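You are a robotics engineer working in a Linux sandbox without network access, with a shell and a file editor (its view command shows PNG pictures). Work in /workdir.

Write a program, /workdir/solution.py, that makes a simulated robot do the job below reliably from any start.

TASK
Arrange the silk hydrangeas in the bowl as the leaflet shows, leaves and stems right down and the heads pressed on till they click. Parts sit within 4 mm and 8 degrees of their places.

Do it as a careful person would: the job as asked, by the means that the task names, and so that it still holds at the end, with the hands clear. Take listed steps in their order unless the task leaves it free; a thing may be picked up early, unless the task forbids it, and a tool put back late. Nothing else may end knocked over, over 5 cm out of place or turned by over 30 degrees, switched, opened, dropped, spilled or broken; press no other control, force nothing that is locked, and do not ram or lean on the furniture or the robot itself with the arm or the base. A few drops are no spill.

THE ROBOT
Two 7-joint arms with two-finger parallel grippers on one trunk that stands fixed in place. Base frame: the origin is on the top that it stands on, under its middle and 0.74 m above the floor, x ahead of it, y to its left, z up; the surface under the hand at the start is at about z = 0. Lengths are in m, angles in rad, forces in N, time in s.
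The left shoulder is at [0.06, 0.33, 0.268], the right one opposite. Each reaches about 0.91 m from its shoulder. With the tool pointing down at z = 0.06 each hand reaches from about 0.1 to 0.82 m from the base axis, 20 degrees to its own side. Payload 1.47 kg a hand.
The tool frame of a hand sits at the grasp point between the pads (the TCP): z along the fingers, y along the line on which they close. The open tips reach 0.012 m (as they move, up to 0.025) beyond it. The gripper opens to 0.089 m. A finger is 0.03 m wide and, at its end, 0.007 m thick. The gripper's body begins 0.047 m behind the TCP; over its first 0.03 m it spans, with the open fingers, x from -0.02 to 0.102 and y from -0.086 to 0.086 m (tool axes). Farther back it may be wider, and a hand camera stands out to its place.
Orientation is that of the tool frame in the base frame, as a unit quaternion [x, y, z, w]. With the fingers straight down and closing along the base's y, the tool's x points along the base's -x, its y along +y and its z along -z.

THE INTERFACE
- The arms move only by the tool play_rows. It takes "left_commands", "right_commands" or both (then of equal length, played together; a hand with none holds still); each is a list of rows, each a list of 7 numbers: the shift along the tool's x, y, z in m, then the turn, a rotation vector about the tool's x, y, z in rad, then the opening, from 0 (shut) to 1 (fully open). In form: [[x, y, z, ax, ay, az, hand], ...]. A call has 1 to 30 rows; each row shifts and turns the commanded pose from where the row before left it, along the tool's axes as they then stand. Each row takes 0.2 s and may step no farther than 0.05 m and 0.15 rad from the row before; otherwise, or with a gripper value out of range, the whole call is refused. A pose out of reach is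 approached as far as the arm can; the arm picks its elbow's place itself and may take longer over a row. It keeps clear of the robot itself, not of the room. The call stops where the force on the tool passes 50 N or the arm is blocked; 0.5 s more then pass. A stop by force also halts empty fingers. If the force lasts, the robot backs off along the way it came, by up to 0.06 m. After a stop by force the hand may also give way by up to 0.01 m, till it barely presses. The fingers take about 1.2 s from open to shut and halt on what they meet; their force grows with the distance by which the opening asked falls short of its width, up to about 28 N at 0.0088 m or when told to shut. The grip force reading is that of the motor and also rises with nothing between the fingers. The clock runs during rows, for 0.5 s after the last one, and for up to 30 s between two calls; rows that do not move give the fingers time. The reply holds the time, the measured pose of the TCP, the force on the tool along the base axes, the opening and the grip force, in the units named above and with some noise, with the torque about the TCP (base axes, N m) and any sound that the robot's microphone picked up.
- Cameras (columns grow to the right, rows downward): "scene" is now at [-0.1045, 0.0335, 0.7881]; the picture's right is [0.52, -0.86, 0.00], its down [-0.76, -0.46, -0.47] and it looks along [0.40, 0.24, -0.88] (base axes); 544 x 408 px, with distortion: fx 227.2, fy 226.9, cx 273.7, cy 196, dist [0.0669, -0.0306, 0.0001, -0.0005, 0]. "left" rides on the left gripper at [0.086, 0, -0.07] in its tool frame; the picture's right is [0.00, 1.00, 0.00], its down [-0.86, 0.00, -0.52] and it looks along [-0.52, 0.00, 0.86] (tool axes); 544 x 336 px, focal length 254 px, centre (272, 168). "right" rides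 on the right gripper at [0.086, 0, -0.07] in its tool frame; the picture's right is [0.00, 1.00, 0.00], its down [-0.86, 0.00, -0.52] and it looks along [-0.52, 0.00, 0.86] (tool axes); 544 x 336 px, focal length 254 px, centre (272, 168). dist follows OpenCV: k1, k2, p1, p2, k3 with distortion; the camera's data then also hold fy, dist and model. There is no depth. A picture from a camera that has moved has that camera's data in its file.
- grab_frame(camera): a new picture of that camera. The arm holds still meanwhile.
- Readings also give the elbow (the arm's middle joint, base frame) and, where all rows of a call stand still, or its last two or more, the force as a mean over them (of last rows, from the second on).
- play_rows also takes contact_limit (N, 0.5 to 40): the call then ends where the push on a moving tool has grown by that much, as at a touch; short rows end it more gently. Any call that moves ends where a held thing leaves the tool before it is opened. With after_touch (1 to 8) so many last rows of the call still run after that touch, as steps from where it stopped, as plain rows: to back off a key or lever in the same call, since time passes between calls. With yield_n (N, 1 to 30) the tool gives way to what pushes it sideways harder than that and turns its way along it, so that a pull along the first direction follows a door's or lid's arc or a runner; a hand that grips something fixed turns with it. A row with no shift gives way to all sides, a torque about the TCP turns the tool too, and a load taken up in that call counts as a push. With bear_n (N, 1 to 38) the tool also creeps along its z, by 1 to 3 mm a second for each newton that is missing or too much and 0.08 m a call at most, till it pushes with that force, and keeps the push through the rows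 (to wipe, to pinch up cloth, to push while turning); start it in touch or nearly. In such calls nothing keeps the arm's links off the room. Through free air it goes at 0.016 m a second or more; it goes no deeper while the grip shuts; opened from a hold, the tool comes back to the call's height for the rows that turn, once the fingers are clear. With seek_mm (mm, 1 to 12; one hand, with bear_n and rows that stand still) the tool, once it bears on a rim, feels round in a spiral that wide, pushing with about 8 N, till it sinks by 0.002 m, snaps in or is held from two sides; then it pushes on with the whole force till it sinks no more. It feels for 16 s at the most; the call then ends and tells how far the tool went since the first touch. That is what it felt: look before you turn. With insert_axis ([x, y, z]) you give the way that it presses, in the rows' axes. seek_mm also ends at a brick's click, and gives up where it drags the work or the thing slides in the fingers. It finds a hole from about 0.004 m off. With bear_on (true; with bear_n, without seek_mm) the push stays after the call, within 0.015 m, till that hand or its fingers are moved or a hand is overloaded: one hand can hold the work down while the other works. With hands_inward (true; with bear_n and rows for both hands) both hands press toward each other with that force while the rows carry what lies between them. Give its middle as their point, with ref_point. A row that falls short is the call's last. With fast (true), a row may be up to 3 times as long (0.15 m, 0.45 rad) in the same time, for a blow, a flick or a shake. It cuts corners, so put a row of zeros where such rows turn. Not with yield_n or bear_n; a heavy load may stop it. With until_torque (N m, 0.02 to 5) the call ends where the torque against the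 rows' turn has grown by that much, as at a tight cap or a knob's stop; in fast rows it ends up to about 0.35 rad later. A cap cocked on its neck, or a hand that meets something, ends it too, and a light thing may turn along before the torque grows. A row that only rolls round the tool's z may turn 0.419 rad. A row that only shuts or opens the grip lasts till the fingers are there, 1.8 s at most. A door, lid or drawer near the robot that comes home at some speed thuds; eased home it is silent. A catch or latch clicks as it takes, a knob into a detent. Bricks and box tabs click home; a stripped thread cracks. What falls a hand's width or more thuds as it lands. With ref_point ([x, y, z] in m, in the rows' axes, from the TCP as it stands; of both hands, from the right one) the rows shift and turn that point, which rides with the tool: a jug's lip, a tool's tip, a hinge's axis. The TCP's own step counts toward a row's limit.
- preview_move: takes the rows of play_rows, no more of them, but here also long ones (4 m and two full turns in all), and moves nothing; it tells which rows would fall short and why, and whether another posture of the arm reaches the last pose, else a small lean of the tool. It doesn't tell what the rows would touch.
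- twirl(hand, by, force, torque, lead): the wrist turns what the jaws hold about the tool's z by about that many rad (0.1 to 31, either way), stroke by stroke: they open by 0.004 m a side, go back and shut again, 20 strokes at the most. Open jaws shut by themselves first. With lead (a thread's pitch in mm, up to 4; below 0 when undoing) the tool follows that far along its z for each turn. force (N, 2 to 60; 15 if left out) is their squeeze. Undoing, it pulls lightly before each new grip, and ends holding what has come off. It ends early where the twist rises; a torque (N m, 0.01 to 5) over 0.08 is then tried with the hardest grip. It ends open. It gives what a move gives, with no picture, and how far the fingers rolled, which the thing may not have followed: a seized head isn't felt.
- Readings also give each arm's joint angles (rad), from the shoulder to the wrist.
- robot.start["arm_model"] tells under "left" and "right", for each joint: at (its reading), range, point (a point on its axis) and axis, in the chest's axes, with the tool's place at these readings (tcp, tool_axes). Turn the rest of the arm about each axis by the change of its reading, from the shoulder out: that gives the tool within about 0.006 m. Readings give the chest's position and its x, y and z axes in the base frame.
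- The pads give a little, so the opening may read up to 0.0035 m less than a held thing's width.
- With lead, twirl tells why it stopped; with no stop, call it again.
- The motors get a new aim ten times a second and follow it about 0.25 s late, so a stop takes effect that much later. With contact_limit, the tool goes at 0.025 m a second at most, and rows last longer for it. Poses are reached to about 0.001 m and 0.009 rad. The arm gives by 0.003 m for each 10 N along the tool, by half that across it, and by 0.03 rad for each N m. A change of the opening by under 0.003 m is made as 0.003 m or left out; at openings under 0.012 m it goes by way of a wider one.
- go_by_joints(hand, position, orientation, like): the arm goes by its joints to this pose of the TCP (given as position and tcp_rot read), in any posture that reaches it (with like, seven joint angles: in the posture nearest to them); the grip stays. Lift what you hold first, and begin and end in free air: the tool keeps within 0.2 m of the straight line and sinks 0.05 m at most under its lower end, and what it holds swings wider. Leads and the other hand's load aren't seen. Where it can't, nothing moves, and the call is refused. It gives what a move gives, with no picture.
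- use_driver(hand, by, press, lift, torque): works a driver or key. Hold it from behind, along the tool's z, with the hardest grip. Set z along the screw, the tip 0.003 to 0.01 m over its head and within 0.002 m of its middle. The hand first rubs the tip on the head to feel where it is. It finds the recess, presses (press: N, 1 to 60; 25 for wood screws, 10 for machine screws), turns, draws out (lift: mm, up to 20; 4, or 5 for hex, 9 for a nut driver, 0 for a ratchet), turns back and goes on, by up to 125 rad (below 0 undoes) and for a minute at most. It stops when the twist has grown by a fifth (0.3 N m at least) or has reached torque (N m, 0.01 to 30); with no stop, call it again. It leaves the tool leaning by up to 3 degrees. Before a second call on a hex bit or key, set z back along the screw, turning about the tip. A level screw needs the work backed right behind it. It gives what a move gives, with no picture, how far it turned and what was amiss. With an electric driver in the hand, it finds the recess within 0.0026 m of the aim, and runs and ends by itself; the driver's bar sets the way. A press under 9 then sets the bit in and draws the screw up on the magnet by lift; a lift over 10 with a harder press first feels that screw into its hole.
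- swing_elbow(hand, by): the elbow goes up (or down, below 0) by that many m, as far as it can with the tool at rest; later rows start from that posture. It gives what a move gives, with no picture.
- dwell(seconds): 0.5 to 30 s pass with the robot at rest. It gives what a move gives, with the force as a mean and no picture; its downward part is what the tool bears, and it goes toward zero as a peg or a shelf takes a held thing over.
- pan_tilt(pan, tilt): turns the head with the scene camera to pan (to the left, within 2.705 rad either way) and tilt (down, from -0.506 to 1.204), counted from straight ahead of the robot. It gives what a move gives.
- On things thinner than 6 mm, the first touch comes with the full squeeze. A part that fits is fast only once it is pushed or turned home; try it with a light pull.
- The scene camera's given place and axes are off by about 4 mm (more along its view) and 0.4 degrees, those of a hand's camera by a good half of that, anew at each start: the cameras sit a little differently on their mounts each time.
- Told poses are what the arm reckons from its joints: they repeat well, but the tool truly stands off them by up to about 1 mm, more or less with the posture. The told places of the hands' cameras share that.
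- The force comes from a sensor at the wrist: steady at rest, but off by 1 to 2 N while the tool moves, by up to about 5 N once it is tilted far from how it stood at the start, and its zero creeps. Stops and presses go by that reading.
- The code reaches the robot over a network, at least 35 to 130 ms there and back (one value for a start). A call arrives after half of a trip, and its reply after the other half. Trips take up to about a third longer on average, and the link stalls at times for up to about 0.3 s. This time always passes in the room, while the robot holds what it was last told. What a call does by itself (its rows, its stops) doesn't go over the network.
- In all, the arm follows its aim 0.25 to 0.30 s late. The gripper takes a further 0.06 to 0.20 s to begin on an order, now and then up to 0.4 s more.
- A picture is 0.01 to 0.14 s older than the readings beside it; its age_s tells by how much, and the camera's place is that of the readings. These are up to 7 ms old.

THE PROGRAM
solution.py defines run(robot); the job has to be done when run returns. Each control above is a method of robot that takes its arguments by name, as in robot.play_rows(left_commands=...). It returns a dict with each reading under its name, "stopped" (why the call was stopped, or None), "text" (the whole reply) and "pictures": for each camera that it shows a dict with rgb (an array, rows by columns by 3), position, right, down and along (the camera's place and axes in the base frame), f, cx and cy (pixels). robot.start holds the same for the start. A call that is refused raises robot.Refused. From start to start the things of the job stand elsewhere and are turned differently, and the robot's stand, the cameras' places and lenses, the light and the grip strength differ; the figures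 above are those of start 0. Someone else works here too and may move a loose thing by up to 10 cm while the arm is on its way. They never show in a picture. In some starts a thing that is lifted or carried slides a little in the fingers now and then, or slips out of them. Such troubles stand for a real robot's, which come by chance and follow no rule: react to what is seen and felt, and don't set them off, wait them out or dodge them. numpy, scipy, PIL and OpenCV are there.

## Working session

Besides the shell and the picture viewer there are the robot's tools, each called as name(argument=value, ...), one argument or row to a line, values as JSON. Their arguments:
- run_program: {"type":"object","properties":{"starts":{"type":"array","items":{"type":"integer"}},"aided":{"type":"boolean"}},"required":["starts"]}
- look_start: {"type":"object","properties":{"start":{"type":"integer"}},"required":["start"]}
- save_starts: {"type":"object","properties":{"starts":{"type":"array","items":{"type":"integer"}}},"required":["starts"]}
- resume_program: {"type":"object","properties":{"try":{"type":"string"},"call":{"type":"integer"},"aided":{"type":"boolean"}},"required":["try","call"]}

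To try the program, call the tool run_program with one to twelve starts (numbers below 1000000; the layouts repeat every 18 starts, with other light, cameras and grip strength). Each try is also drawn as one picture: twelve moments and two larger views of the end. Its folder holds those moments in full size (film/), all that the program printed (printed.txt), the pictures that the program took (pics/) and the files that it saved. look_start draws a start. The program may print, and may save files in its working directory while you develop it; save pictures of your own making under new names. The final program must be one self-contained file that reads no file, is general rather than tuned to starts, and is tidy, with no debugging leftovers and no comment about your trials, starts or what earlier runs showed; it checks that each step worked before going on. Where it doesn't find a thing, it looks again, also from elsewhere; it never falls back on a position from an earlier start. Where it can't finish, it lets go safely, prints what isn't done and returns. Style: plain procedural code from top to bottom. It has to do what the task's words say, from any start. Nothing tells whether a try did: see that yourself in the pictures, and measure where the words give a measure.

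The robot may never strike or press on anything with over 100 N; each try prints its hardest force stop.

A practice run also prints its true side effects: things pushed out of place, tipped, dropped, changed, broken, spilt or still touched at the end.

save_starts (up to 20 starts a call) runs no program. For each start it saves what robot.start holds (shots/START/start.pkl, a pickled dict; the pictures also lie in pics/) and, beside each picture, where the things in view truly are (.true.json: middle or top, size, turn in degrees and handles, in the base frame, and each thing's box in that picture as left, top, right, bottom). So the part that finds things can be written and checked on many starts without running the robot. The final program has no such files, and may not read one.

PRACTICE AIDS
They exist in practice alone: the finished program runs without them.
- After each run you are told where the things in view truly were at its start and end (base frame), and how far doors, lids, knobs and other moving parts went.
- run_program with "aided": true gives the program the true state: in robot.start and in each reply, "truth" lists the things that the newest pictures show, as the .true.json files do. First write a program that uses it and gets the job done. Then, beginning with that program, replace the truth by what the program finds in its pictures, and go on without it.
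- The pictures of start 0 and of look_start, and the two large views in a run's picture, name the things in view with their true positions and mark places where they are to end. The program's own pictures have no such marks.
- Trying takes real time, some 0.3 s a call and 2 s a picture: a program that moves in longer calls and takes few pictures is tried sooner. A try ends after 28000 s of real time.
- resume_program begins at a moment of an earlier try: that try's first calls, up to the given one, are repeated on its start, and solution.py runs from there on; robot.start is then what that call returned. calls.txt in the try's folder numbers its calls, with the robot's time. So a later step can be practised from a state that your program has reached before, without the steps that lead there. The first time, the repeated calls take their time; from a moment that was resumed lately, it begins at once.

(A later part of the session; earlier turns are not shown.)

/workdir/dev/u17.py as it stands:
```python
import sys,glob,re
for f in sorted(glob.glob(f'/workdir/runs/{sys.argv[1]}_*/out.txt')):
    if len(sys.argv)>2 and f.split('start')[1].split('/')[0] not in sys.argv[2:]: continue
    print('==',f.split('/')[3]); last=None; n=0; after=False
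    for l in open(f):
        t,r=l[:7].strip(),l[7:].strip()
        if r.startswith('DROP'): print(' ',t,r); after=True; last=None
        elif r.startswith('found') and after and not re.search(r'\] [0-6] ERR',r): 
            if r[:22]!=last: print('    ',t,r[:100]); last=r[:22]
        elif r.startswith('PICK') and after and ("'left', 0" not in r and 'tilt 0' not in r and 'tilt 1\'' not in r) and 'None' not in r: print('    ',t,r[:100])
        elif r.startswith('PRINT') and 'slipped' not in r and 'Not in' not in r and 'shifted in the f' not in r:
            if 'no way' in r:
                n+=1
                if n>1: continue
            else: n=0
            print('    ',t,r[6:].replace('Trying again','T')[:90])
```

run_program(
  starts=[108,109,110,111,112,113,114,118,120,123,124,125],
  aided=true,
)

```text
start 108: the program ran to its end; ended at 799 s after 567 calls; force stops 0; side effects: none; picture: runs/019_start108/film.png
truly, at the start (base frame, m): hydrangea leaf middle [0.407, 0.05, 0.027], turned -1.0 degrees; hydrangea leaf middle [0.373, -0.032, 0.038], turned 180.0 degrees; hydrangea leaf middle [0.373, -0.096, 0.038], turned 180.0 degrees; hydrangea leaf middle [0.261, 0.032, 0.038], turned 180.0 degrees; hydrangea leaf middle [0.261, -0.032, 0.038], turned 180.0 degrees; hydrangea leaf middle [0.244, -0.133, 0.019], turned 30.0 degrees; long stem middle [0.402, 0.098, 0.07], turned -90.0 degrees; pink hydrangea head middle [0.322, 0.583, 0.049], turned -90.0 degrees; white hydrangea head middle [0.242, 0.663, 0.049], turned -90.0 degrees; blue hydrangea head middle [0.402, 0.583, 0.049], turned -90.0 degrees; white hydrangea head middle [0.322, 0.663, 0.049], turned -90.0 degrees; blue hydrangea head middle [0.242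, 0.503, 0.049], turned -90.0 degrees; white hydrangea head middle [0.322, 0.503, 0.049], turned -90.0 degrees; blue hydrangea head middle [0.242, 0.583, 0.049], turned -90.0 degrees; purple face cloth middle [0.606, -0.021, 0.027], its own corners [[0.63, 0.092, 0.003], [0.665, -0.027, 0.005], [0.569, -0.134, 0.003], [0.666, 0.001, 0.039]], 22% lying open; flower bowl middle [0.297, 0.288, 0.046], turned -90.0 degrees
truly, at the end (base frame, m): hydrangea leaf middle [0.296, 0.175, 0.074], turned -91.0 degrees; hydrangea leaf middle [0.195, 0.235, 0.074], turned -151.0 degrees; hydrangea leaf middle [0.298, 0.41, 0.074], turned 89.0 degrees; hydrangea leaf middle [0.232, 0.191, 0.036], turned -178.0 degrees; hydrangea leaf middle [0.399, 0.351, 0.074], turned 29.0 degrees; long stem middle [0.402, 0.098, 0.07], turned -90.0 degrees; short stem middle [0.222, 0.098, 0.052], turned -90.0 degrees; short stem middle [0.252, 0.098, 0.052], turned -90.0 degrees; pink hydrangea head middle [0.322, 0.583, 0.049], turned -90.0 degrees; white hydrangea head middle [0.242, 0.663, 0.049], turned -90.0 degrees; blue hydrangea head middle [0.402, 0.583, 0.049], turned -90.0 degrees; white hydrangea head middle [0.322, 0.663, 0.049], turned -90.0 degrees; blue hydrangea head middle [0.242, 0.583, 0.049], turned -90.0 degrees; blue sleep shorts middle [0.307, -0.344, 0.032], its own corners (two of the hem, then the upper outer ends) [[0.355, -0.384, 0.001], [0.335, -0.274, 0.001], [0.358, -0.257, 0.026], [0.398, -0.387, 0.005]], the middle of its top edge [0.315, -0.259, 0.045], 19% lying open; shipping label middle [0.24, -0.585, 0.075], turned -90.0 degrees; label feeder middle [0.266, -0.585, 0.038], turned -90.0 degrees
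Giving up: no loose leaf was found.
Not in place: leaf, long stem, short stem, short stem, short stem, short stem, short stem, short stem, white head, white head, white head, blue head, blue head, blue head, pink head.

start 109: the program ran to its end; ended at 993 s after 735 calls; force stops 0; side effects: none; picture: runs/019_start109/film.png
truly, at the start (base frame, m): hydrangea leaf middle [0.373, 0.032, 0.038], turned 180.0 degrees; hydrangea leaf middle [0.373, -0.032, 0.038], turned 180.0 degrees; hydrangea leaf middle [0.373, -0.096, 0.038], turned 180.0 degrees; hydrangea leaf middle [0.261, 0.032, 0.038], turned 180.0 degrees; hydrangea leaf middle [0.261, -0.032, 0.038], turned 180.0 degrees; hydrangea leaf middle [0.261, -0.096, 0.038], turned 180.0 degrees; long stem middle [0.402, 0.098, 0.07], turned -90.0 degrees; short stem middle [0.222, 0.098, 0.052], turned -90.0 degrees; short stem middle [0.252, 0.098, 0.052], turned -90.0 degrees; short stem middle [0.282, 0.098, 0.052], turned -90.0 degrees; short stem middle [0.312, 0.098, 0.052], turned -90.0 degrees; short stem middle [0.342, 0.098, 0.052], turned -90.0 degrees; short stem middle [0.372, 0.098, 0.052], turned -90.0 degrees; pink hydrangea head middle [0.322, 0.583, 0.049], turned -90.0 degrees; white hydrangea head middle [0.242, 0.663, 0.049], turned -90.0 degrees; blue hydrangea head middle [0.402, 0.583, 0.049], turned -90.0 degrees
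truly, at the end (base frame, m): hydrangea leaf middle [0.399, 0.229, 0.074], turned -30.0 degrees; hydrangea leaf middle [0.297, 0.405, 0.074], turned 90.0 degrees; hydrangea leaf middle [0.399, 0.347, 0.074], turned 30.0 degrees; hydrangea leaf middle [0.195, 0.346, 0.074], turned 150.0 degrees; hydrangea leaf middle [0.196, 0.229, 0.074], turned -150.0 degrees; hydrangea leaf middle [0.298, 0.17, 0.074], turned -90.0 degrees; long stem middle [0.297, 0.288, 0.099], turned -112.0 degrees; short stem middle [0.357, 0.288, 0.081], turned 120.0 degrees; short stem middle [0.267, 0.34, 0.081], turned -90.0 degrees; short stem middle [0.267, 0.236, 0.081], turned -118.0 degrees; short stem middle [0.327, 0.236, 0.081], turned -84.0 degrees; short stem middle [0.237, 0.288, 0.081], turned -150.0 degrees; pink hydrangea head middle [0.297, 0.288, 0.165], turned -89.0 degrees; white hydrangea head middle [0.327, 0.34, 0.129], turned -82.0 degrees; blue hydrangea head middle [0.357, 0.288, 0.129], turned -180.0 degrees; white hydrangea head middle [0.237, 0.288, 0.129], turned -90.0 degrees
The arrangement is complete.

start 110: the program ran to its end; ended at 1315 s after 913 calls; force stops 0; side effects: none; picture: runs/019_start110/film.png
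truly, at the start (base frame, m): hydrangea leaf middle [0.373, 0.032, 0.038], turned 180.0 degrees; hydrangea leaf middle [0.373, -0.032, 0.038], turned 180.0 degrees; hydrangea leaf middle [0.373, -0.096, 0.038], turned 180.0 degrees; hydrangea leaf middle [0.261, 0.032, 0.038], turned 180.0 degrees; hydrangea leaf middle [0.261, -0.032, 0.038], turned 180.0 degrees; hydrangea leaf middle [0.261, -0.096, 0.038], turned 180.0 degrees; long stem middle [0.402, 0.098, 0.07], turned -90.0 degrees; short stem middle [0.312, 0.098, 0.052], turned -90.0 degrees; short stem middle [0.342, 0.098, 0.052], turned -90.0 degrees; short stem middle [0.372, 0.098, 0.052], turned -90.0 degrees; pink hydrangea head middle [0.322, 0.583, 0.049], turned -90.0 degrees; white hydrangea head middle [0.242, 0.663, 0.049], turned -90.0 degrees; blue hydrangea head middle [0.402, 0.583, 0.049], turned -90.0 degrees; white hydrangea head middle [0.322, 0.663, 0.049], turned -90.0 degrees; blue hydrangea head middle [0.242, 0.503, 0.049], turned -90.0 degrees; white hydrangea head middle [0.322, 0.503, 0.049], turned -90.0 degrees
truly, at the end (base frame, m): hydrangea leaf middle [0.195, 0.347, 0.074], turned 150.0 degrees; hydrangea leaf middle [0.399, 0.229, 0.074], turned -30.0 degrees; hydrangea leaf middle [0.399, 0.347, 0.074], turned 30.0 degrees; hydrangea leaf middle [0.195, 0.229, 0.074], turned -150.0 degrees; hydrangea leaf middle [0.298, 0.406, 0.074], turned 90.0 degrees; hydrangea leaf middle [0.297, 0.17, 0.074], turned -90.0 degrees; long stem middle [0.297, 0.288, 0.099], turned -90.0 degrees; short stem middle [0.357, 0.288, 0.081], turned -29.0 degrees; short stem middle [0.237, 0.288, 0.081], turned -30.0 degrees; short stem middle [0.327, 0.236, 0.081], turned -118.0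 degrees; short stem middle [0.267, 0.236, 0.081], turned -62.0 degrees; short stem middle [0.267, 0.34, 0.081], turned -97.0 degrees; pink hydrangea head middle [0.297, 0.288, 0.165], turned -90.0 degrees; white hydrangea head middle [0.327, 0.236, 0.129], turned -90.0 degrees; blue hydrangea head middle [0.267, 0.236, 0.129], turned 52.0 degrees; white hydrangea head middle [0.327, 0.34, 0.129], turned -90.0 degrees
The arrangement is complete.

start 111: the program ran to its end; ended at 1002 s after 737 calls; force stops 0; side effects: none; picture: runs/019_start111/film.png
truly, at the start (base frame, m): hydrangea leaf middle [0.373, 0.032, 0.038], turned -180.0 degrees; hydrangea leaf middle [0.373, -0.032, 0.038], turned -180.0 degrees; hydrangea leaf middle [0.373, -0.096, 0.038], turned -180.0 degrees; hydrangea leaf middle [0.261, 0.032, 0.038], turned -180.0 degrees; hydrangea leaf middle [0.261, -0.032, 0.038], turned -180.0 degrees; hydrangea leaf middle [0.261, -0.096, 0.038], turned -180.0 degrees; long stem middle [0.402, 0.098, 0.07], turned -90.0 degrees; short stem middle [0.222, 0.098, 0.052], turned -90.0 degrees; short stem middle [0.252, 0.098, 0.052], turned -90.0 degrees; short stem middle [0.282, 0.098, 0.052], turned -90.0 degrees; short stem middle [0.312, 0.098, 0.052], turned -90.0 degrees; short stem middle [0.342, 0.098, 0.052], turned -90.0 degrees; short stem middle [0.372, 0.098, 0.052], turned -90.0 degrees; pink hydrangea head middle [0.322, 0.583, 0.049], turned -90.0 degrees; white hydrangea head middle [0.242, 0.663, 0.049], turned -90.0 degrees; blue hydrangea head middle [0.402, 0.583, 0.049], turned -90.0 degrees
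truly, at the end (base frame, m): hydrangea leaf middle [0.399, 0.23, 0.074], turned -30.0 degrees; hydrangea leaf middle [0.399, 0.347, 0.074], turned 30.0 degrees; hydrangea leaf middle [0.195, 0.229, 0.074], turned -150.0 degrees; hydrangea leaf middle [0.297, 0.171, 0.074], turned -90.0 degrees; long stem middle [0.296, 0.287, 0.099], turned -90.0 degrees; pink hydrangea head middle [0.298, 0.307, 0.154], turned 119.0 degrees; white hydrangea head middle [0.327, 0.237, 0.129], turned -90.0 degrees; blue hydrangea head middle [0.267, 0.341, 0.129], turned -60.0 degrees; white hydrangea head middle [0.329, 0.342, 0.129], turned -89.0 degrees; blue hydrangea head middle [0.267, 0.236, 0.129], turned -120.0 degrees; white hydrangea head middle [0.238, 0.288, 0.129], turned -105.0 degrees; blue hydrangea head middle [0.358, 0.288, 0.129], turned 0.0 degrees; blue sleep shorts middle [0.307, -0.344, 0.032], its own corners (two of the hem, then the upper outer ends) [[0.355, -0.384, 0.001], [0.336, -0.274, 0.001], [0.358, -0.257, 0.026], [0.399, -0.387, 0.005]], the middle of its top edge [0.315, -0.259, 0.045], 19% lying open; label feeder middle [0.266, -0.585, 0.038], turned -90.0 degrees; folded cream shorts middle [0.576, -0.34, 0.024], turned -89.0 degrees; folded pink shorts middle [0.568, -0.343, 0.008], turned -91.0 degrees
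Giving up: no loose pink head was found.
Not in place: pink head.

start 112: the program ran to its end; ended at 810 s after 483 calls; force stops 0; side effects: none; picture: runs/019_start112/film.png
truly, at the start (base frame, m): hydrangea leaf middle [0.373, 0.032, 0.038], turned -180.0 degrees; hydrangea leaf middle [0.373, -0.032, 0.038], turned -180.0 degrees; hydrangea leaf middle [0.486, -0.053, 0.023], turned -103.0 degrees; hydrangea leaf middle [0.261, 0.032, 0.038], turned -180.0 degrees; hydrangea leaf middle [0.261, -0.032, 0.038], turned 180.0 degrees; hydrangea leaf middle [0.261, -0.096, 0.038], turned -180.0 degrees; long stem middle [0.402, 0.098, 0.07], turned -90.0 degrees; short stem middle [0.222, 0.098, 0.052], turned -90.0 degrees; short stem middle [0.252, 0.098, 0.052], turned -90.0 degrees; short stem middle [0.282, 0.098, 0.052], turned -90.0 degrees; short stem middle [0.312, 0.098, 0.052], turned -90.0 degrees; short stem middle [0.342, 0.098, 0.052], turned -90.0 degrees; short stem middle [0.372, 0.098, 0.052], turned -90.0 degrees; pink hydrangea head middle [0.322, 0.583, 0.049], turned -90.0 degrees; blue hydrangea head middle [0.402, 0.583, 0.049], turned -90.0 degrees; white hydrangea head middle [0.322, 0.663, 0.049], turned -90.0 degrees
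truly, at the end (base frame, m): hydrangea leaf middle [0.297, 0.17, 0.074], turned -90.0 degrees; hydrangea leaf middle [0.298, 0.406, 0.074], turned 90.0 degrees; hydrangea leaf middle [0.399, 0.346, 0.074], turned 30.0 degrees; hydrangea leaf middle [0.195, 0.229, 0.074], turned -150.0 degrees; hydrangea leaf middle [0.195, 0.347, 0.074], turned 150.0 degrees; hydrangea leaf middle [0.284, 0.065, 0.023], turned 174.0 degrees; long stem middle [0.402, 0.098, 0.07], turned -90.0 degrees; short stem middle [0.222, 0.098, 0.052], turned -90.0 degrees; short stem middle [0.252, 0.098, 0.052], turned -90.0 degrees; short stem middle [0.282, 0.098, 0.052], turned -90.0 degrees; short stem middle [0.312, 0.098, 0.052], turned -90.0 degrees; short stem middle [0.342, 0.098, 0.052], turned -90.0 degrees; short stem middle [0.372, 0.098, 0.052], turned -90.0 degrees; pink hydrangea head middle [0.322, 0.583, 0.049], turned -90.0 degrees; white hydrangea head middle [0.242, 0.663, 0.049], turned -90.0 degrees; blue hydrangea head middle [0.402, 0.583, 0.049], turned -90.0 degrees
Giving up: there were too many failed attempts.
Not in place: leaf, long stem, short stem, short stem, short stem, short stem, short stem, short stem, white head, white head, white head, blue head, blue head, blue head, pink head.

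start 113: the program ran to its end; ended at 467 s after 307 calls; force stops 0; side effects: none; picture: runs/019_start113/film.png
truly, at the start (base frame, m): hydrangea leaf middle [0.47, 0.058, 0.016], turned 169.0 degrees; hydrangea leaf middle [0.373, -0.032, 0.038], turned -180.0 degrees; hydrangea leaf middle [0.373, -0.096, 0.038], turned -180.0 degrees; hydrangea leaf middle [0.261, 0.032, 0.038], turned -180.0 degrees; hydrangea leaf middle [0.261, -0.032, 0.038], turned -180.0 degrees; hydrangea leaf middle [0.261, -0.096, 0.038], turned -180.0 degrees; long stem middle [0.402, 0.098, 0.07], turned -90.0 degrees; short stem middle [0.312, 0.098, 0.052], turned -90.0 degrees; short stem middle [0.342, 0.098, 0.052], turned -90.0 degrees; short stem middle [0.372, 0.098, 0.052], turned -90.0 degrees; pink hydrangea head middle [0.322, 0.583, 0.049], turned -90.0 degrees; white hydrangea head middle [0.242, 0.663, 0.049], turned -90.0 degrees; blue hydrangea head middle [0.402, 0.583, 0.049], turned -90.0 degrees; white hydrangea head middle [0.322, 0.663, 0.049], turned -90.0 degrees; blue hydrangea head middle [0.242, 0.503, 0.049], turned -90.0 degrees; white hydrangea head middle [0.322, 0.503, 0.049], turned -90.0 degrees
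truly, at the end (base frame, m): hydrangea leaf middle [0.195, 0.348, 0.074], turned 150.0 degrees; hydrangea leaf middle [0.298, 0.406, 0.074], turned 90.0 degrees; hydrangea leaf middle [0.296, 0.171, 0.074], turned -90.0 degrees; hydrangea leaf middle [0.265, 0.158, 0.036], turned -140.0 degrees; hydrangea leaf middle [0.195, 0.23, 0.074], turned -150.0 degrees; hydrangea leaf middle [0.399, 0.347, 0.074], turned 30.0 degrees; long stem middle [0.402, 0.098, 0.07], turned -90.0 degrees; short stem middle [0.222, 0.098, 0.052], turned -90.0 degrees; short stem middle [0.252, 0.098, 0.052], turned -92.0 degrees; short stem middle [0.282, 0.098, 0.052], turned -90.0 degrees; short stem middle [0.312, 0.098, 0.052], turned -90.0 degrees; short stem middle [0.342, 0.098, 0.052], turned -90.0 degrees; short stem middle [0.372, 0.098, 0.052], turned -90.0 degrees; pink hydrangea head middle [0.322, 0.583, 0.049], turned -90.0 degrees; white hydrangea head middle [0.242, 0.663, 0.049], turned -90.0 degrees; blue hydrangea head middle [0.402, 0.583, 0.049], turned -90.0 degrees
Giving up: there were too many failed attempts.
Not in place: leaf, long stem, short stem, short stem, short stem, short stem, short stem, short stem, white head, white head, white head, blue head, blue head, blue head, pink head.

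start 114: the program ran to its end; ended at 1501 s after 1061 calls; force stops 0; side effects: none; picture: runs/019_start114/film.png
truly, at the start (base frame, m): hydrangea leaf middle [0.482, 0.067, 0.016], turned 3.0 degrees; hydrangea leaf middle [0.482, -0.058, 0.023], turned -97.0 degrees; hydrangea leaf middle [0.373, -0.096, 0.038], turned -180.0 degrees; hydrangea leaf middle [0.261, 0.032, 0.038], turned -180.0 degrees; hydrangea leaf middle [0.261, -0.032, 0.038], turned -180.0 degrees; hydrangea leaf middle [0.261, -0.096, 0.038], turned -180.0 degrees; long stem middle [0.402, 0.098, 0.07], turned -90.0 degrees; short stem middle [0.222, 0.098, 0.052], turned -90.0 degrees; short stem middle [0.252, 0.098, 0.052], turned -90.0 degrees; short stem middle [0.282, 0.098, 0.052], turned -90.0 degrees; short stem middle [0.312, 0.098, 0.052], turned -90.0 degrees; short stem middle [0.342, 0.098, 0.052], turned -90.0 degrees; short stem middle [0.372, 0.098, 0.052], turned -90.0 degrees; pink hydrangea head middle [0.322, 0.583, 0.049], turned -90.0 degrees; blue hydrangea head middle [0.402, 0.583, 0.049], turned -90.0 degrees; white hydrangea head middle [0.322, 0.663, 0.049], turned -90.0 degrees
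truly, at the end (base frame, m): hydrangea leaf middle [0.399, 0.229, 0.074], turned -30.0 degrees; hydrangea leaf middle [0.399, 0.346, 0.074], turned 30.0 degrees; hydrangea leaf middle [0.297, 0.405, 0.074], turned 90.0 degrees; hydrangea leaf middle [0.195, 0.347, 0.074], turned 150.0 degrees; hydrangea leaf middle [0.195, 0.23, 0.074], turned -150.0 degrees; hydrangea leaf middle [0.297, 0.17, 0.074], turned -90.0 degrees; long stem middle [0.296, 0.288, 0.099], turned -90.0 degrees; short stem middle [0.266, 0.324, 0.079], turned -12.0 degrees; short stem middle [0.327, 0.339, 0.081], turned -150.0 degrees; short stem middle [0.326, 0.236, 0.081], turned -117.0 degrees; short stem middle [0.267, 0.236, 0.081], turned -62.0 degrees; short stem middle [0.237, 0.288, 0.081], turned -30.0 degrees; pink hydrangea head middle [0.322, 0.583, 0.049], turned -94.0 degrees; white hydrangea head middle [0.327, 0.34, 0.129], turned -91.0 degrees; blue hydrangea head middle [0.524, 0.505, 0.038], turned -22.0 degrees; white hydrangea head middle [0.237, 0.288, 0.129], turned -89.0 degrees
 rows[first:first + 30]}, **limits))
               ~~~~~~~~~~~~~~~~~~~^^^^^^^^^^^^^^^^^^^^^^^^^^^^^^^^^^^^^^^^^^^^^^^^^^^^^^^^^^
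  File "solution.py", line 1524, in g
    if rig.reply['t'] > _TMAX: raise SystemError('time')
                               ^^^^^^^^^^^^^^^^^^^^^^^^^
SystemError: time

start 118: the program ran to its end; ended at 974 s after 691 calls; force stops 0; side effects: hy head1 on the floor; picture: runs/019_start118/film.png
truly, at the start (base frame, m): hydrangea leaf middle [0.373, 0.032, 0.038], turned 180.0 degrees; hydrangea leaf middle [0.373, -0.032, 0.038], turned 180.0 degrees; hydrangea leaf middle [0.477, -0.044, 0.023], turned 65.0 degrees; hydrangea leaf middle [0.261, 0.032, 0.038], turned 180.0 degrees; hydrangea leaf middle [0.261, -0.032, 0.038], turned 180.0 degrees; hydrangea leaf middle [0.261, -0.096, 0.038], turned 180.0 degrees; long stem middle [0.402, 0.098, 0.07], turned -90.0 degrees; short stem middle [0.222, 0.098, 0.052], turned -90.0 degrees; short stem middle [0.252, 0.098, 0.052], turned -90.0 degrees; short stem middle [0.282, 0.098, 0.052], turned -90.0 degrees; short stem middle [0.312, 0.098, 0.052], turned -90.0 degrees; short stem middle [0.342, 0.098, 0.052], turned -90.0 degrees; short stem middle [0.372, 0.098, 0.052], turned -90.0 degrees; pink hydrangea head middle [0.322, 0.583, 0.049], turned -90.0 degrees; white hydrangea head middle [0.242, 0.663, 0.049], turned -90.0 degrees; blue hydrangea head middle [0.402, 0.583, 0.049], turned -90.0 degrees
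truly, at the end (base frame, m): hydrangea leaf middle [0.297, 0.17, 0.074], turned -90.0 degrees; hydrangea leaf middle [0.195, 0.229, 0.074], turned -150.0 degrees; hydrangea leaf middle [0.399, 0.346, 0.074], turned 30.0 degrees; hydrangea leaf middle [0.399, 0.229, 0.074], turned -30.0 degrees; hydrangea leaf middle [0.298, 0.406, 0.074], turned 90.0 degrees; long stem middle [0.297, 0.288, 0.099], turned -90.0 degrees; short stem middle [0.327, 0.236, 0.081], turned -119.0 degrees; short stem middle [0.267, 0.236, 0.081], turned 91.0 degrees; short stem middle [0.357, 0.288, 0.081], turned -30.0 degrees; pink hydrangea head middle [0.322, 0.583, 0.049], turned -90.0 degrees; blue hydrangea head middle [0.402, 0.583, 0.049], turned -90.0 degrees; white hydrangea head middle [0.237, 0.288, 0.129], turned -90.0 degrees; white hydrangea head middle [0.327, 0.34, 0.129], turned -120.0 degrees; blue sleep shorts middle [0.307, -0.344, 0.032], its own corners (two of the hem, then the upper outer ends) [[0.355, -0.384, 0.001], [0.335, -0.274, 0.001], [0.358, -0.257, 0.026], [0.398, -0.387, 0.005]], the middle of its top edge [0.315, -0.259, 0.045], 19% lying open; shipping label middle [0.24, -0.585, 0.075], turned -90.0 degrees; label feeder middle [0.266, -0.585, 0.038], turned -90.0 degrees
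Giving up: no loose white head was found.
Not in place: white head, blue head, blue head, blue head, pink head.

start 120: the program ran to its end; ended at 753 s after 538 calls; force stops 0; side effects: hy head1 on the floor; picture: runs/019_start120/film.png
truly, at the start (base frame, m): hydrangea leaf middle [0.501, -0.005, 0.015], turned -46.0 degrees; hydrangea leaf middle [0.373, -0.032, 0.038], turned 180.0 degrees; hydrangea leaf middle [0.373, -0.096, 0.038], turned 180.0 degrees; hydrangea leaf middle [0.261, 0.032, 0.038], turned 180.0 degrees; hydrangea leaf middle [0.261, -0.032, 0.038], turned 180.0 degrees; hydrangea leaf middle [0.261, -0.096, 0.038], turned 180.0 degrees; long stem middle [0.402, 0.098, 0.07], turned -90.0 degrees; short stem middle [0.222, 0.098, 0.052], turned -90.0 degrees; short stem middle [0.252, 0.098, 0.052], turned -90.0 degrees; short stem middle [0.282, 0.098, 0.052], turned -90.0 degrees; short stem middle [0.312, 0.098, 0.052], turned -90.0 degrees; short stem middle [0.342, 0.098, 0.052], turned -90.0 degrees; short stem middle [0.372, 0.098, 0.052], turned -90.0 degrees; pink hydrangea head middle [0.322, 0.583, 0.049], turned -90.0 degrees; white hydrangea head middle [0.242, 0.663, 0.049], turned -90.0 degrees; blue hydrangea head middle [0.402, 0.583, 0.049], turned -90.0 degrees
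truly, at the end (base frame, m): hydrangea leaf middle [0.399, 0.23, 0.074], turned -30.0 degrees; hydrangea leaf middle [0.297, 0.406, 0.074], turned 90.0 degrees; hydrangea leaf middle [0.399, 0.347, 0.074], turned 30.0 degrees; hydrangea leaf middle [0.196, 0.229, 0.074], turned -150.0 degrees; hydrangea leaf middle [0.298, 0.17, 0.074], turned -90.0 degrees; long stem middle [0.297, 0.288, 0.099], turned -89.0 degrees; short stem middle [0.327, 0.236, 0.081], turned -91.0 degrees; short stem middle [0.267, 0.236, 0.081], turned -61.0 degrees; short stem middle [0.267, 0.34, 0.081], turned -107.0 degrees; short stem middle [0.357, 0.288, 0.081], turned -150.0 degrees; pink hydrangea head middle [0.322, 0.583, 0.049], turned -90.0 degrees; white hydrangea head middle [-0.293, 0.589, -0.715], turned 151.0 degrees; blue hydrangea head middle [0.402, 0.583, 0.049], turned -90.0 degrees; white hydrangea head middle [0.329, 0.34, 0.129], turned -85.0 degrees; white hydrangea head middle [0.237, 0.288, 0.129], turned -105.0 degrees; blue sleep shorts middle [0.307, -0.344, 0.032], its own corners (two of the hem, then the upper outer ends) [[0.355, -0.384, 0.001], [0.335, -0.274, 0.001], [0.358, -0.257, 0.026], [0.398, -0.387, 0.005]], the middle of its top edge [0.315, -0.259, 0.045], 19% lying open
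Giving up: no loose white head was found.
Not in place: white head, blue head, blue head, blue head, pink head.

start 123: the program ran to its end; ended at 1034 s after 731 calls; force stops 0; side effects: none; picture: runs/019_start123/film.png
truly, at the start (base frame, m): hydrangea leaf middle [0.488, 0.037, 0.016], turned 146.0 degrees; hydrangea leaf middle [0.373, -0.032, 0.038], turned -180.0 degrees; hydrangea leaf middle [0.373, -0.096, 0.038], turned -180.0 degrees; hydrangea leaf middle [0.261, 0.032, 0.038], turned -180.0 degrees; hydrangea leaf middle [0.261, -0.032, 0.038], turned -180.0 degrees; hydrangea leaf middle [0.261, -0.096, 0.038], turned -180.0 degrees; long stem middle [0.402, 0.098, 0.07], turned -90.0 degrees; short stem middle [0.222, 0.098, 0.052], turned -90.0 degrees; short stem middle [0.252, 0.098, 0.052], turned -90.0 degrees; short stem middle [0.282, 0.098, 0.052], turned -90.0 degrees; short stem middle [0.312, 0.098, 0.052], turned -90.0 degrees; short stem middle [0.342, 0.098, 0.052], turned -90.0 degrees; short stem middle [0.372, 0.098, 0.052], turned -90.0 degrees; pink hydrangea head middle [0.322, 0.583, 0.049], turned -90.0 degrees; blue hydrangea head middle [0.402, 0.583, 0.049], turned -90.0 degrees; white hydrangea head middle [0.322, 0.663, 0.049], turned -90.0 degrees
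truly, at the end (base frame, m): hydrangea leaf middle [0.399, 0.347, 0.074], turned 30.0 degrees; hydrangea leaf middle [0.196, 0.228, 0.074], turned -150.0 degrees; hydrangea leaf middle [0.297, 0.17, 0.074], turned -90.0 degrees; hydrangea leaf middle [0.195, 0.346, 0.074], turned 150.0 degrees; hydrangea leaf middle [0.399, 0.23, 0.074], turned -30.0 degrees; hydrangea leaf middle [0.297, 0.406, 0.074], turned 90.0 degrees; long stem middle [0.297, 0.288, 0.099], turned -88.0 degrees; short stem middle [0.237, 0.287, 0.081], turned -32.0 degrees; short stem middle [0.267, 0.34, 0.081], turned -89.0 degrees; short stem middle [0.327, 0.236, 0.081], turned -63.0 degrees; short stem middle [0.267, 0.236, 0.081], turned -61.0 degrees; short stem middle [0.357, 0.289, 0.081], turned -150.0 degrees; pink hydrangea head middle [0.296, 0.289, 0.165], turned -89.0 degrees; white hydrangea head middle [0.327, 0.34, 0.129], turned -89.0 degrees; blue hydrangea head middle [0.267, 0.236, 0.129], turned 53.0 degrees; white hydrangea head middle [0.237, 0.288, 0.129], turned -89.0 degrees
The arrangement is complete.

start 124: the program ran to its end; ended at 730 s after 506 calls; force stops 0; side effects: none; picture: runs/019_start124/film.png
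truly, at the start (base frame, m): hydrangea leaf middle [0.373, 0.032, 0.038], turned 180.0 degrees; hydrangea leaf middle [0.373, -0.032, 0.038], turned 180.0 degrees; hydrangea leaf middle [0.373, -0.096, 0.038], turned 180.0 degrees; hydrangea leaf middle [0.261, 0.032, 0.038], turned 180.0 degrees; hydrangea leaf middle [0.261, -0.032, 0.038], turned 180.0 degrees; hydrangea leaf middle [0.261, -0.096, 0.038], turned 180.0 degrees; long stem middle [0.402, 0.098, 0.07], turned -90.0 degrees; short stem middle [0.222, 0.098, 0.052], turned -90.0 degrees; short stem middle [0.252, 0.098, 0.052], turned -90.0 degrees; short stem middle [0.282, 0.098, 0.052], turned -90.0 degrees; short stem middle [0.312, 0.098, 0.052], turned -90.0 degrees; short stem middle [0.342, 0.098, 0.052], turned -90.0 degrees; short stem middle [0.372, 0.098, 0.052], turned -90.0 degrees; pink hydrangea head middle [0.322, 0.583, 0.049], turned -90.0 degrees; white hydrangea head middle [0.242, 0.663, 0.049], turned -90.0 degrees; blue hydrangea head middle [0.402, 0.583, 0.049], turned -90.0 degrees
truly, at the end (base frame, m): hydrangea leaf middle [0.195, 0.229, 0.074], turned -150.0 degrees; hydrangea leaf middle [0.297, 0.406, 0.074], turned 90.0 degrees; hydrangea leaf middle [0.399, 0.23, 0.074], turned -30.0 degrees; hydrangea leaf middle [0.297, 0.17, 0.074], turned -90.0 degrees; hydrangea leaf middle [0.399, 0.347, 0.074], turned 30.0 degrees; long stem middle [0.297, 0.288, 0.099], turned -112.0 degrees; pink hydrangea head middle [0.322, 0.583, 0.049], turned -90.0 degrees; white hydrangea head middle [0.242, 0.663, 0.049], turned -90.0 degrees; blue hydrangea head middle [0.402, 0.583, 0.049], turned -90.0 degrees; white hydrangea head middle [0.322, 0.663, 0.049], turned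 -90.0 degrees; blue hydrangea head middle [0.242, 0.583, 0.049], turned -90.0 degrees; blue sleep shorts middle [0.307, -0.344, 0.032], its own corners (two of the hem, then the upper outer ends) [[0.355, -0.384, 0.001], [0.335, -0.274, 0.001], [0.358, -0.257, 0.026], [0.398, -0.387, 0.005]], the middle of its top edge [0.315, -0.259, 0.045], 19% lying open; shipping label middle [0.24, -0.585, 0.075], turned -90.0 degrees; label feeder middle [0.266, -0.585, 0.038], turned -90.0 degrees; folded cream shorts middle [0.576, -0.34, 0.024], turned -89.0 degrees; folded pink shorts middle [0.568, -0.343, 0.008], turned -91.0 degrees
Giving up: no loose short stem was found.
Not in place: short stem, white head, white head, white head, blue head, blue head, blue head, pink head.

start 125: the program ran to its end; ended at 858 s after 580 calls; force stops 0; side effects: hy leaf3 is still touched; picture: runs/019_start125/film.png
truly, at the start (base frame, m): hydrangea leaf middle [0.373, 0.032, 0.038], turned -180.0 degrees; hydrangea leaf middle [0.485, -0.022, 0.023], turned -90.0 degrees; hydrangea leaf middle [0.373, -0.096, 0.038], turned -180.0 degrees; hydrangea leaf middle [0.261, 0.032, 0.038], turned -180.0 degrees; hydrangea leaf middle [0.261, -0.032, 0.038], turned -180.0 degrees; hydrangea leaf middle [0.261, -0.096, 0.038], turned -180.0 degrees; long stem middle [0.402, 0.098, 0.07], turned -90.0 degrees; short stem middle [0.312, 0.098, 0.052], turned -90.0 degrees; short stem middle [0.342, 0.098, 0.052], turned -90.0 degrees; short stem middle [0.372, 0.098, 0.052], turned -90.0 degrees; pink hydrangea head middle [0.322, 0.583, 0.049], turned -90.0 degrees; white hydrangea head middle [0.242, 0.663, 0.049], turned -90.0 degrees; blue hydrangea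 head middle [0.402, 0.583, 0.049], turned -90.0 degrees; white hydrangea head middle [0.322, 0.663, 0.049], turned -90.0 degrees; blue hydrangea head middle [0.242, 0.503, 0.049], turned -90.0 degrees; white hydrangea head middle [0.322, 0.503, 0.049], turned -90.0 degrees
truly, at the end (base frame, m): hydrangea leaf middle [0.379, 0.308, 0.074], turned 29.0 degrees; hydrangea leaf middle [0.378, 0.191, 0.074], turned -31.0 degrees; hydrangea leaf middle [0.273, 0.133, 0.076], turned -93.0 degrees; hydrangea leaf middle [0.178, 0.314, 0.077], turned 145.0 degrees; hydrangea leaf middle [0.174, 0.193, 0.074], turned -151.0 degrees; hydrangea leaf middle [0.278, 0.368, 0.074], turned 89.0 degrees; long stem middle [0.38, -0.052, 0.019], turned -176.0 degrees; short stem middle [0.307, 0.302, 0.081], turned -115.0 degrees; short stem middle [0.313, 0.356, 0.019], turned 73.0 degrees; short stem middle [0.283, 0.1, 0.052], turned -76.0 degrees; short stem middle [0.312, 0.098, 0.052], turned -90.0 degrees; short stem middle [0.336, 0.25, 0.081], turned -91.0 degrees; short stem middle [0.372, 0.098, 0.052], turned -90.0 degrees; pink hydrangea head middle [0.322, 0.583, 0.049], turned -90.0 degrees; white hydrangea head middle [0.242, 0.663, 0.049], turned -90.0 degrees; blue hydrangea head middle [0.402, 0.583, 0.049], turned -90.0 degrees
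Giving up: there were too many failed attempts.
Not in place: short stem, short stem, short stem, short stem, white head, white head, white head, blue head, blue head, blue head, pink head.
```

```bash
cd /workdir; python3 dev/u17.py 019 108 111 112 113 114 124 125 | cut -c1-130
```

```text
== 019_start108
  88.7 DROP leaf 1 1.0 [240.8 255.4 251.5]
     110.4 found leaf 0.62 [236.5 192.4  20.8] 177 ERR [ 0.2  1.1 -1.3] tilt 177.4/178
     110.4 PICK leaf ('left', 33, 0, [237.0, 192.0, 21.0], 'tilt 35')
     127.4 T: the leaf was not gripped.
     144.3 found leaf 0.72 [236.8 192.1  21.6] 179 ERR [-0.1  0.9 -0.4] tilt 179.0/179
     144.3 PICK leaf ('left', 27, 0, [237.0, 192.0, 22.0], 'tilt 35')
     163.6 T: the leaf was not gripped.
     183.7 found leaf 0.73 [237.1 192.3  20.9] 179 ERR [ 0.2  1.1 -1.1] tilt 178.9/179
     183.7 PICK leaf ('left', 1, 0, [377.0, -32.0, 51.0], 'tilt 6')
     255.2 PICK leaf ('left', 33, 0, [237.0, 192.0, 21.0], 'tilt 35')
     270.2 T: the leaf was not gripped.
     289.2 found leaf 0.69 [237.1 192.2  21.2] 179 ERR [ 0.   1.  -0.8] tilt 178.6/179
     289.2 PICK leaf ('left', 27, 0, [237.0, 192.0, 21.0], 'tilt 35')
     308.7 T: the leaf was not gripped.
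     327.5 found leaf 0.72 [237.  191.9  21.5] 179 ERR [ 0.2  0.4 -0.4] tilt 178.9/179
     327.5 PICK leaf ('left', 1, 0, [405.0, 50.0, 41.0], 'tilt 2')
     367.2 PICK leaf ('right', 4, 0, [245.0, -147.0, 21.0], 'tilt 19')
     425.7 T: there is no way to take the leaf.
     448.8 found leaf 0.60 [237.1 192.   20.9] 179 ERR [ 0.1  0.7 -1.1] tilt 179.0/179
     466.9 found leaf 0.60 [236.7 192.2  21.1] 178 ERR [-0.4  1.  -0.9] tilt 178.4/179
     485.0 found leaf 0.58 [236.7 192.2  21.3] 178 ERR [-0.5  1.  -0.8] tilt 177.9/179
     510.4 found leaf 0.59 [237.  192.3  21.1] 179 ERR [ 0.   1.1 -0.9] tilt 178.6/179
     556.7 found blue head 0.84 [242.2 583.7  48.1] 0 no truth
     556.7 found blue head 0.76 [242.3 504.2  48.2] 0 no truth
     556.7 found white head 0.85 [321.7 504.   47.9] 0 no truth
     556.7 found white head 0.82 [321.1 663.8  47.8] 0 no truth
     589.9 found leaf 0.71 [236.7 191.5  21.2] 179 ERR [-0.2  0.4 -0.8] tilt 179.0/179
     663.9 found leaf 0.68 [236.8 191.6  20.9] 179 ERR [-0.1  0.4 -1.1] tilt 178.9/179
     682.4 found leaf 0.60 [236.9 192.3  21. ] 179 ERR [-0.   1.1 -1. ] tilt 178.9/179
     798.5 Giving up: no loose leaf was found.
== 019_start111
  55.5 DROP leaf 0 1.0 [240.8 320.7 251.8]
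     76.3 found leaf 0.85 [141.3 251.2   6.5] 179 ERR [ 0.1  0.  -1.5] tilt 179.0/179
     76.3 found blue head 0.74 [241.7 504.2  46.4] 0 no truth
     86.0 T: the right hand cannot get there.
     86.0 T: the right hand cannot get there.
     86.0 T: the right hand cannot get there.
     107.5 T: the right hand cannot get there.
     107.5 T: the right hand cannot get there.
     107.5 T: the right hand cannot get there.
     107.5 T: the right hand cannot get there.
     116.4 T: the right hand cannot get there.
     123.8 PICK leaf ('left', 23, 20, [141.0, 251.0, 7.0], 'tilt 19')
     227.4 PICK leaf ('left', 1, 0, [265.0, 32.0, 49.0], 'tilt 6')
     361.2 PICK leaf ('left', 1, 0, [377.0, 32.0, 50.0], 'tilt 6')
  517.9 DROP short stem 3 1.0 [266.2 340.6 264.2]
     539.6 found white head 0.75 [322.  503.7  47.5] 0 no truth
     570.9 PICK short stem ('left', 5, 0, [312.0, 99.0, 59.0], 'tilt 2')
     598.2 PICK short stem ('left', 7, 0, [282.0, 99.0, 60.0], 'tilt 2')
  609.2 DROP short stem 6 0.0 [279.8  98.5 259.1]
     715.9 found blue head 0.82 [242.6 583.8  48.1] 0 no truth
     715.9 found white head 0.82 [321.9 663.7  47.8] 0 no truth
  878.2 DROP pink head 6 1.0 [299.  288.4 242.6]
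     1001.5 Giving up: no loose pink head was found.
== 019_start112
  155.2 DROP leaf 3 0.45 [301.9  46.  251.3]
     175.9 found leaf 0.86 [285.2  58.2  35. ] 32 ERR [ 0.6  0.1 -1.1] tilt 32.2/33
     175.9 PICK leaf ('left', 1, 0, [377.0, 32.0, 51.0], 'tilt 6')
     212.9 PICK leaf ('left', 1, 0, [486.0, -53.0, 37.0], 'tilt 6')
     246.8 PICK leaf ('left', 1, -10, [285.0, 58.0, 35.0], 'tilt 19')
     263.9 T: the leaf was not gripped.
     280.1 found leaf 0.87 [285.   58.2  35. ] 33 ERR [ 0.4  0.3 -1.1] tilt 32.8/33
     300.4 T: the leaf was not gripped.
     316.8 found leaf 0.88 [285.2  58.   35.3] 33 ERR [ 0.6  0.1 -0.8] tilt 32.7/33
     316.8 PICK leaf ('left', 1, -10, [285.0, 58.0, 35.0], 'tilt 19')
     333.8 T: the leaf was not gripped.
     349.5 found leaf 0.88 [285.3  58.   35.6] 33 ERR [ 0.8  0.  -0.4] tilt 32.8/33
     365.8 T: the leaf was not gripped.
     392.3 PICK leaf ('left', 1, -10, [285.0, 58.0, 35.0], 'tilt 20')
     410.1 T: the leaf was not gripped.
     423.5 found leaf 0.85 [285.3  58.2  35.4] 33 ERR [ 0.7  0.3 -0.7] tilt 32.7/33
     423.5 PICK leaf ('left', 44, 0, [285.0, 58.0, 35.0], 'tilt 39')
     440.1 T: the leaf was not gripped.
     454.8 found leaf 0.87 [285.1  58.1  35.1] 33 ERR [ 0.5  0.1 -1. ] tilt 32.7/33
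     476.2 T: the leaf was not gripped.
     491.8 found leaf 0.88 [285.2  58.   35.2] 33 ERR [ 0.6 -0.1 -0.9] tilt 32.6/33
     491.8 PICK leaf ('left', 45, 0, [285.0, 58.0, 35.0], 'tilt 39')
     509.5 T: the leaf was not gripped.
     525.2 PICK leaf ('left', 1, -10, [285.0, 58.0, 35.0], 'tilt 20')
     544.2 T: the leaf was not gripped.
     569.2 found leaf 0.86 [285.   57.9  35.2] 33 ERR [ 0.5 -0.1 -0.9] tilt 32.7/33
     569.2 PICK leaf ('left', 44, 0, [285.0, 58.0, 35.0], 'tilt 39')
     587.8 T: the leaf was not gripped.
     601.9 found leaf 0.86 [285.2  58.1  35.2] 33 ERR [ 0.6  0.1 -0.9] tilt 32.7/33
     618.6 T: the leaf was not gripped.
     637.9 found leaf 0.88 [285.   58.1  35.3] 33 ERR [ 0.5  0.2 -0.7] tilt 32.8/33
     637.9 PICK leaf ('left', 45, 0, [285.0, 58.0, 35.0], 'tilt 39')
     656.9 T: the leaf was not gripped.
     677.9 found leaf 0.87 [285.2  58.1  35.6] 33 ERR [ 0.7  0.1 -0.6] tilt 32.6/33
     677.9 PICK leaf ('left', 1, -10, [285.0, 58.0, 36.0], 'tilt 19')
     695.6 T: the leaf was not gripped.
     711.9 found leaf 0.85 [285.1  58.   35.2] 33 ERR [ 0.6  0.  -0.9] tilt 32.8/33
     711.9 PICK leaf ('left', 44, 0, [285.0, 58.0, 35.0], 'tilt 39')
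     729.0 T: the leaf was not gripped.
     754.0 found leaf 0.88 [285.2  58.   35.5] 33 ERR [ 0.7  0.  -0.6] tilt 32.9/33
     773.0 T: the leaf was not gripped.
     787.7 found leaf 0.89 [285.   57.9  35.4] 33 ERR [ 0.4 -0.  -0.7] tilt 32.8/33
     787.7 PICK leaf ('left', 45, 0, [285.0, 58.0, 35.0], 'tilt 39')
     805.4 T: the leaf was not gripped.
     805.4 Giving up: there were too many failed attempts.
== 019_start113
  115.0 DROP leaf 2 0.2 [303.8  98.2 249.2]
     129.8 found leaf 0.80 [269.3 161.6  20.6] 179 ERR [ 0.4  0.5 -1.4] tilt 178.9/179
     129.8 PICK leaf ('left', 27, 0, [269.0, 162.0, 21.0], 'tilt 35')
     149.8 T: the leaf was not gripped.
     161.4 found leaf 0.81 [269.3 161.3  20.9] 179 ERR [ 0.4  0.1 -1.1] tilt 178.7/179
     269.4 T: there is no way to take the leaf.
     285.1 found leaf 0.61 [268.8 161.3  20.4] 179 ERR [-0.   0.1 -1.6] tilt 178.9/179
     295.6 found leaf 0.61 [268.9 161.4  20.4] 179 ERR [ 0.   0.3 -1.6] tilt 178.6/179
     306.1 found leaf 0.62 [269.  161.5  20. ] 179 ERR [ 0.2  0.4 -1.9] tilt 179.3/179
     325.9 found leaf 0.63 [268.8 161.2  20.3] 179 ERR [ 0.   0.1 -1.6] tilt 179.1/179
     336.5 found leaf 0.62 [268.9 161.3  20.7] 179 ERR [-0.   0.2 -1.4] tilt 178.6/179
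     358.3 found leaf 0.60 [268.8 161.4  20.2] 179 ERR [-0.2  0.2 -1.8] tilt 178.5/179
     368.8 found leaf 0.60 [268.9 161.4  20.3] 179 ERR [-0.   0.3 -1.7] tilt 178.7/179
     388.3 found leaf 0.61 [269.1 161.3  20.6] 179 ERR [ 0.2  0.1 -1.4] tilt 178.8/179
     398.7 found leaf 0.62 [269.  161.2  20.5] 179 ERR [ 0.2  0.1 -1.5] tilt 179.0/179
     408.9 found leaf 0.64 [269.2 161.4  20.2] 179 ERR [ 0.5  0.3 -1.7] tilt 179.4/179
     419.2 found leaf 0.61 [268.7 161.2  20.5] 179 ERR [-0.   0.  -1.4] tilt 179.2/179
     430.4 found leaf 0.61 [268.8 161.5  20.7] 179 ERR [-0.   0.3 -1.3] tilt 178.9/179
     449.8 found leaf 0.61 [268.7 161.2  20.8] 179 ERR [-0.1  0.1 -1.2] tilt 178.9/179
     460.1 found leaf 0.62 [268.8 161.4  20.4] 179 ERR [-0.   0.2 -1.6] tilt 178.8/179
     460.1 Giving up: there were too many failed attempts.
== 019_start114
  123.9 DROP leaf 2 0.7 [334.3 219.8 252.2]
     146.7 found leaf 0.91 [440.5 191.7  21. ] 178 ERR [ 0.1  1.2 -1. ] tilt 178.3/179
     146.7 PICK leaf ('right', 25, 0, [441.0, 192.0, 21.0], 'tilt 2')
     259.7 PICK leaf ('left', 1, 0, [483.0, -57.0, 36.0], 'tilt 6')
     302.3 PICK leaf ('left', 1, 0, [484.0, 68.0, 28.0], 'tilt 14')
  392.8 DROP short stem 1 0.7 [353.4 231.5 262. ]
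     415.9 found short stem 0.46 [361.9 283.4  74.7] 88 ERR [ 2.1 -1.7 -4.5] tilt 88.4/88
     415.9 found blue head 0.71 [242.  503.2  48.1] 26 no truth
     415.9 found white head 0.72 [321.3 502.7  47.5] 45 no truth
     415.9 PICK short stem ('left', 92, 0, [362.0, 283.0, 75.0], 'tilt 2')
     430.5 T: the short stem was not gripped.
     449.2 found short stem 0.49 [360.5 285.3  78.6] 86 ERR [ 0.6  0.3 -1.1] tilt 85.8/88
     449.2 PICK short stem ('left', 29, 0, [361.0, 285.0, 79.0], 'tilt 4')
  635.8 DROP short stem 3 0.7 [253.1 267.4 262.9]
     658.6 PICK short stem ('left', 6, 0, [373.0, 99.0, 57.0], 'tilt 3')
     762.9 PICK white head ('left', 14, 0, [321.0, 503.0, 48.0], 'tilt 45')
     774.8 T: the white head was not gripped.
     786.6 found blue head 0.87 [242.1 583.7  47.6] 0 no truth
     786.6 found white head 0.84 [322.  504.3  48.4] 0 no truth
     786.6 found white head 0.74 [321.8 664.5  47.9] 0 no truth
  919.9 DROP blue head 4 0.45 [340.8 473.9 236. ]
     935.3 PICK blue head ('left', 9, 0, [242.0, 503.0, 48.0], 'tilt 26')
     988.4 T: the blue head stopped -7 mm above its seat.
     1016.3 found short stem 0.38 [264.3 315.   77.1] 96 ERR [ 0.4  0.2 -0.9] tilt 95.6/88
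     1016.3 found blue head 0.85 [291.8 505.8  37.5] 157 no truth
     1037.0 T: there is no way to take the short stem.
     1119.1 found short stem 0.41 [267.3 324.7  78.3] 76 ERR [-0.6 -8.3 -3. ] tilt 75.6/88
     1207.9 found short stem 0.43 [267.2 324.   78.3] 75 ERR [-0.7 -9.  -3.2] tilt 75.2/88
     1296.6 found short stem 0.41 [266.8 323.8  77. ] 75 ERR [-1.1 -9.2 -4.5] tilt 75.2/88
     1384.3 found short stem 0.43 [267.2 325.   77.9] 76 ERR [-0.6 -8.1 -3.4] tilt 76.2/88
     1472.2 found short stem 0.44 [269.  333.9  79.5] 85 ERR [ 1.1  0.6 -0.3] tilt 84.7/88
     1500.7 Traceback (most recent call last):
== 019_start124
  87.3 DROP leaf 1 1.0 [241.9 255.1 252.8]
     110.2 found leaf 0.67 [239.3 190.4  21.9] 179 ERR [ 0.5  0.7 -0.1] tilt 178.8/179
  463.7 DROP short stem 2 0.2 [338.2 146.8 259.5]
     520.1 PICK short stem ('left', 6, 0, [252.0, 98.0, 61.0], 'tilt 2')
     550.4 PICK short stem ('left', 5, 0, [312.0, 98.0, 61.0], 'tilt 2')
     585.0 PICK short stem ('left', 7, 0, [282.0, 98.0, 61.0], 'tilt 2')
  600.2 DROP short stem 5 1.0 [267.5 235.9 264.5]
     729.8 Giving up: no loose short stem was found.
== 019_start125
  223.0 DROP leaf 5 0.7 [392.4 183.7 250.6]
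     244.7 found leaf 0.60 [374.2 177.1  32. ] 48 ERR [-0.3  1.  -1.5] tilt 47.7/48
     244.7 PICK leaf ('left', 4, 10, [374.0, 177.0, 32.0], 'tilt 36')
     309.1 found leaf 0.88 [361.  -95.4  22.1] 175 ERR [ 0.3 -0.4 -1.5] tilt 175.0/175
     309.1 PICK leaf ('right', 22, 0, [361.0, -95.0, 22.0], 'tilt 5')
  505.1 DROP short stem 3 0.7 [261.7 267.  262.2]
     526.2 found short stem 0.54 [291.  333.2  79.1] 91 ERR [ 0.3 -2.2  0.3] tilt 91.4/88
     526.2 found blue head 0.81 [241.9 504.3  47. ] 0 no truth
     526.2 found white head 0.72 [321.9 503.7  48.3] 0 no truth
     574.0 T: the short stem in the right hand could not be made out.
     594.3 found short stem 0.54 [292.4 322.5  78.7] 92 ERR [0.2 3.9 0. ] tilt 91.9/88
     594.3 PICK short stem ('left', 78, 0, [292.0, 322.0, 79.0], 'tilt 2')
     612.7 T: the short stem was not gripped.
     631.1 found short stem 0.57 [290.  336.9  79.4] 90 ERR [ 0.4 -0.5  0.3] tilt 89.6/88
     631.1 PICK short stem ('right', 56, 0, [290.0, 337.0, 79.0], 'tilt 25')
     696.3 T: the bowl is not to be seen.
     719.5 T: the bowl is not to be seen.
     734.9 T: the left hand met something on its way.
     744.7 T: the left hand met something on its way.
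     754.0 T: the left hand met something on its way.
     764.3 T: the bowl is not to be seen.
     779.5 T: the left hand met something on its way.
     789.0 T: the left hand met something on its way.
     801.7 T: the left hand met something on its way.
     817.2 T: the left hand met something on its way.
     827.8 T: the bowl is not to be seen.
     841.6 T: the left hand met something on its way.
     841.6 Giving up: there were too many failed attempts.
```

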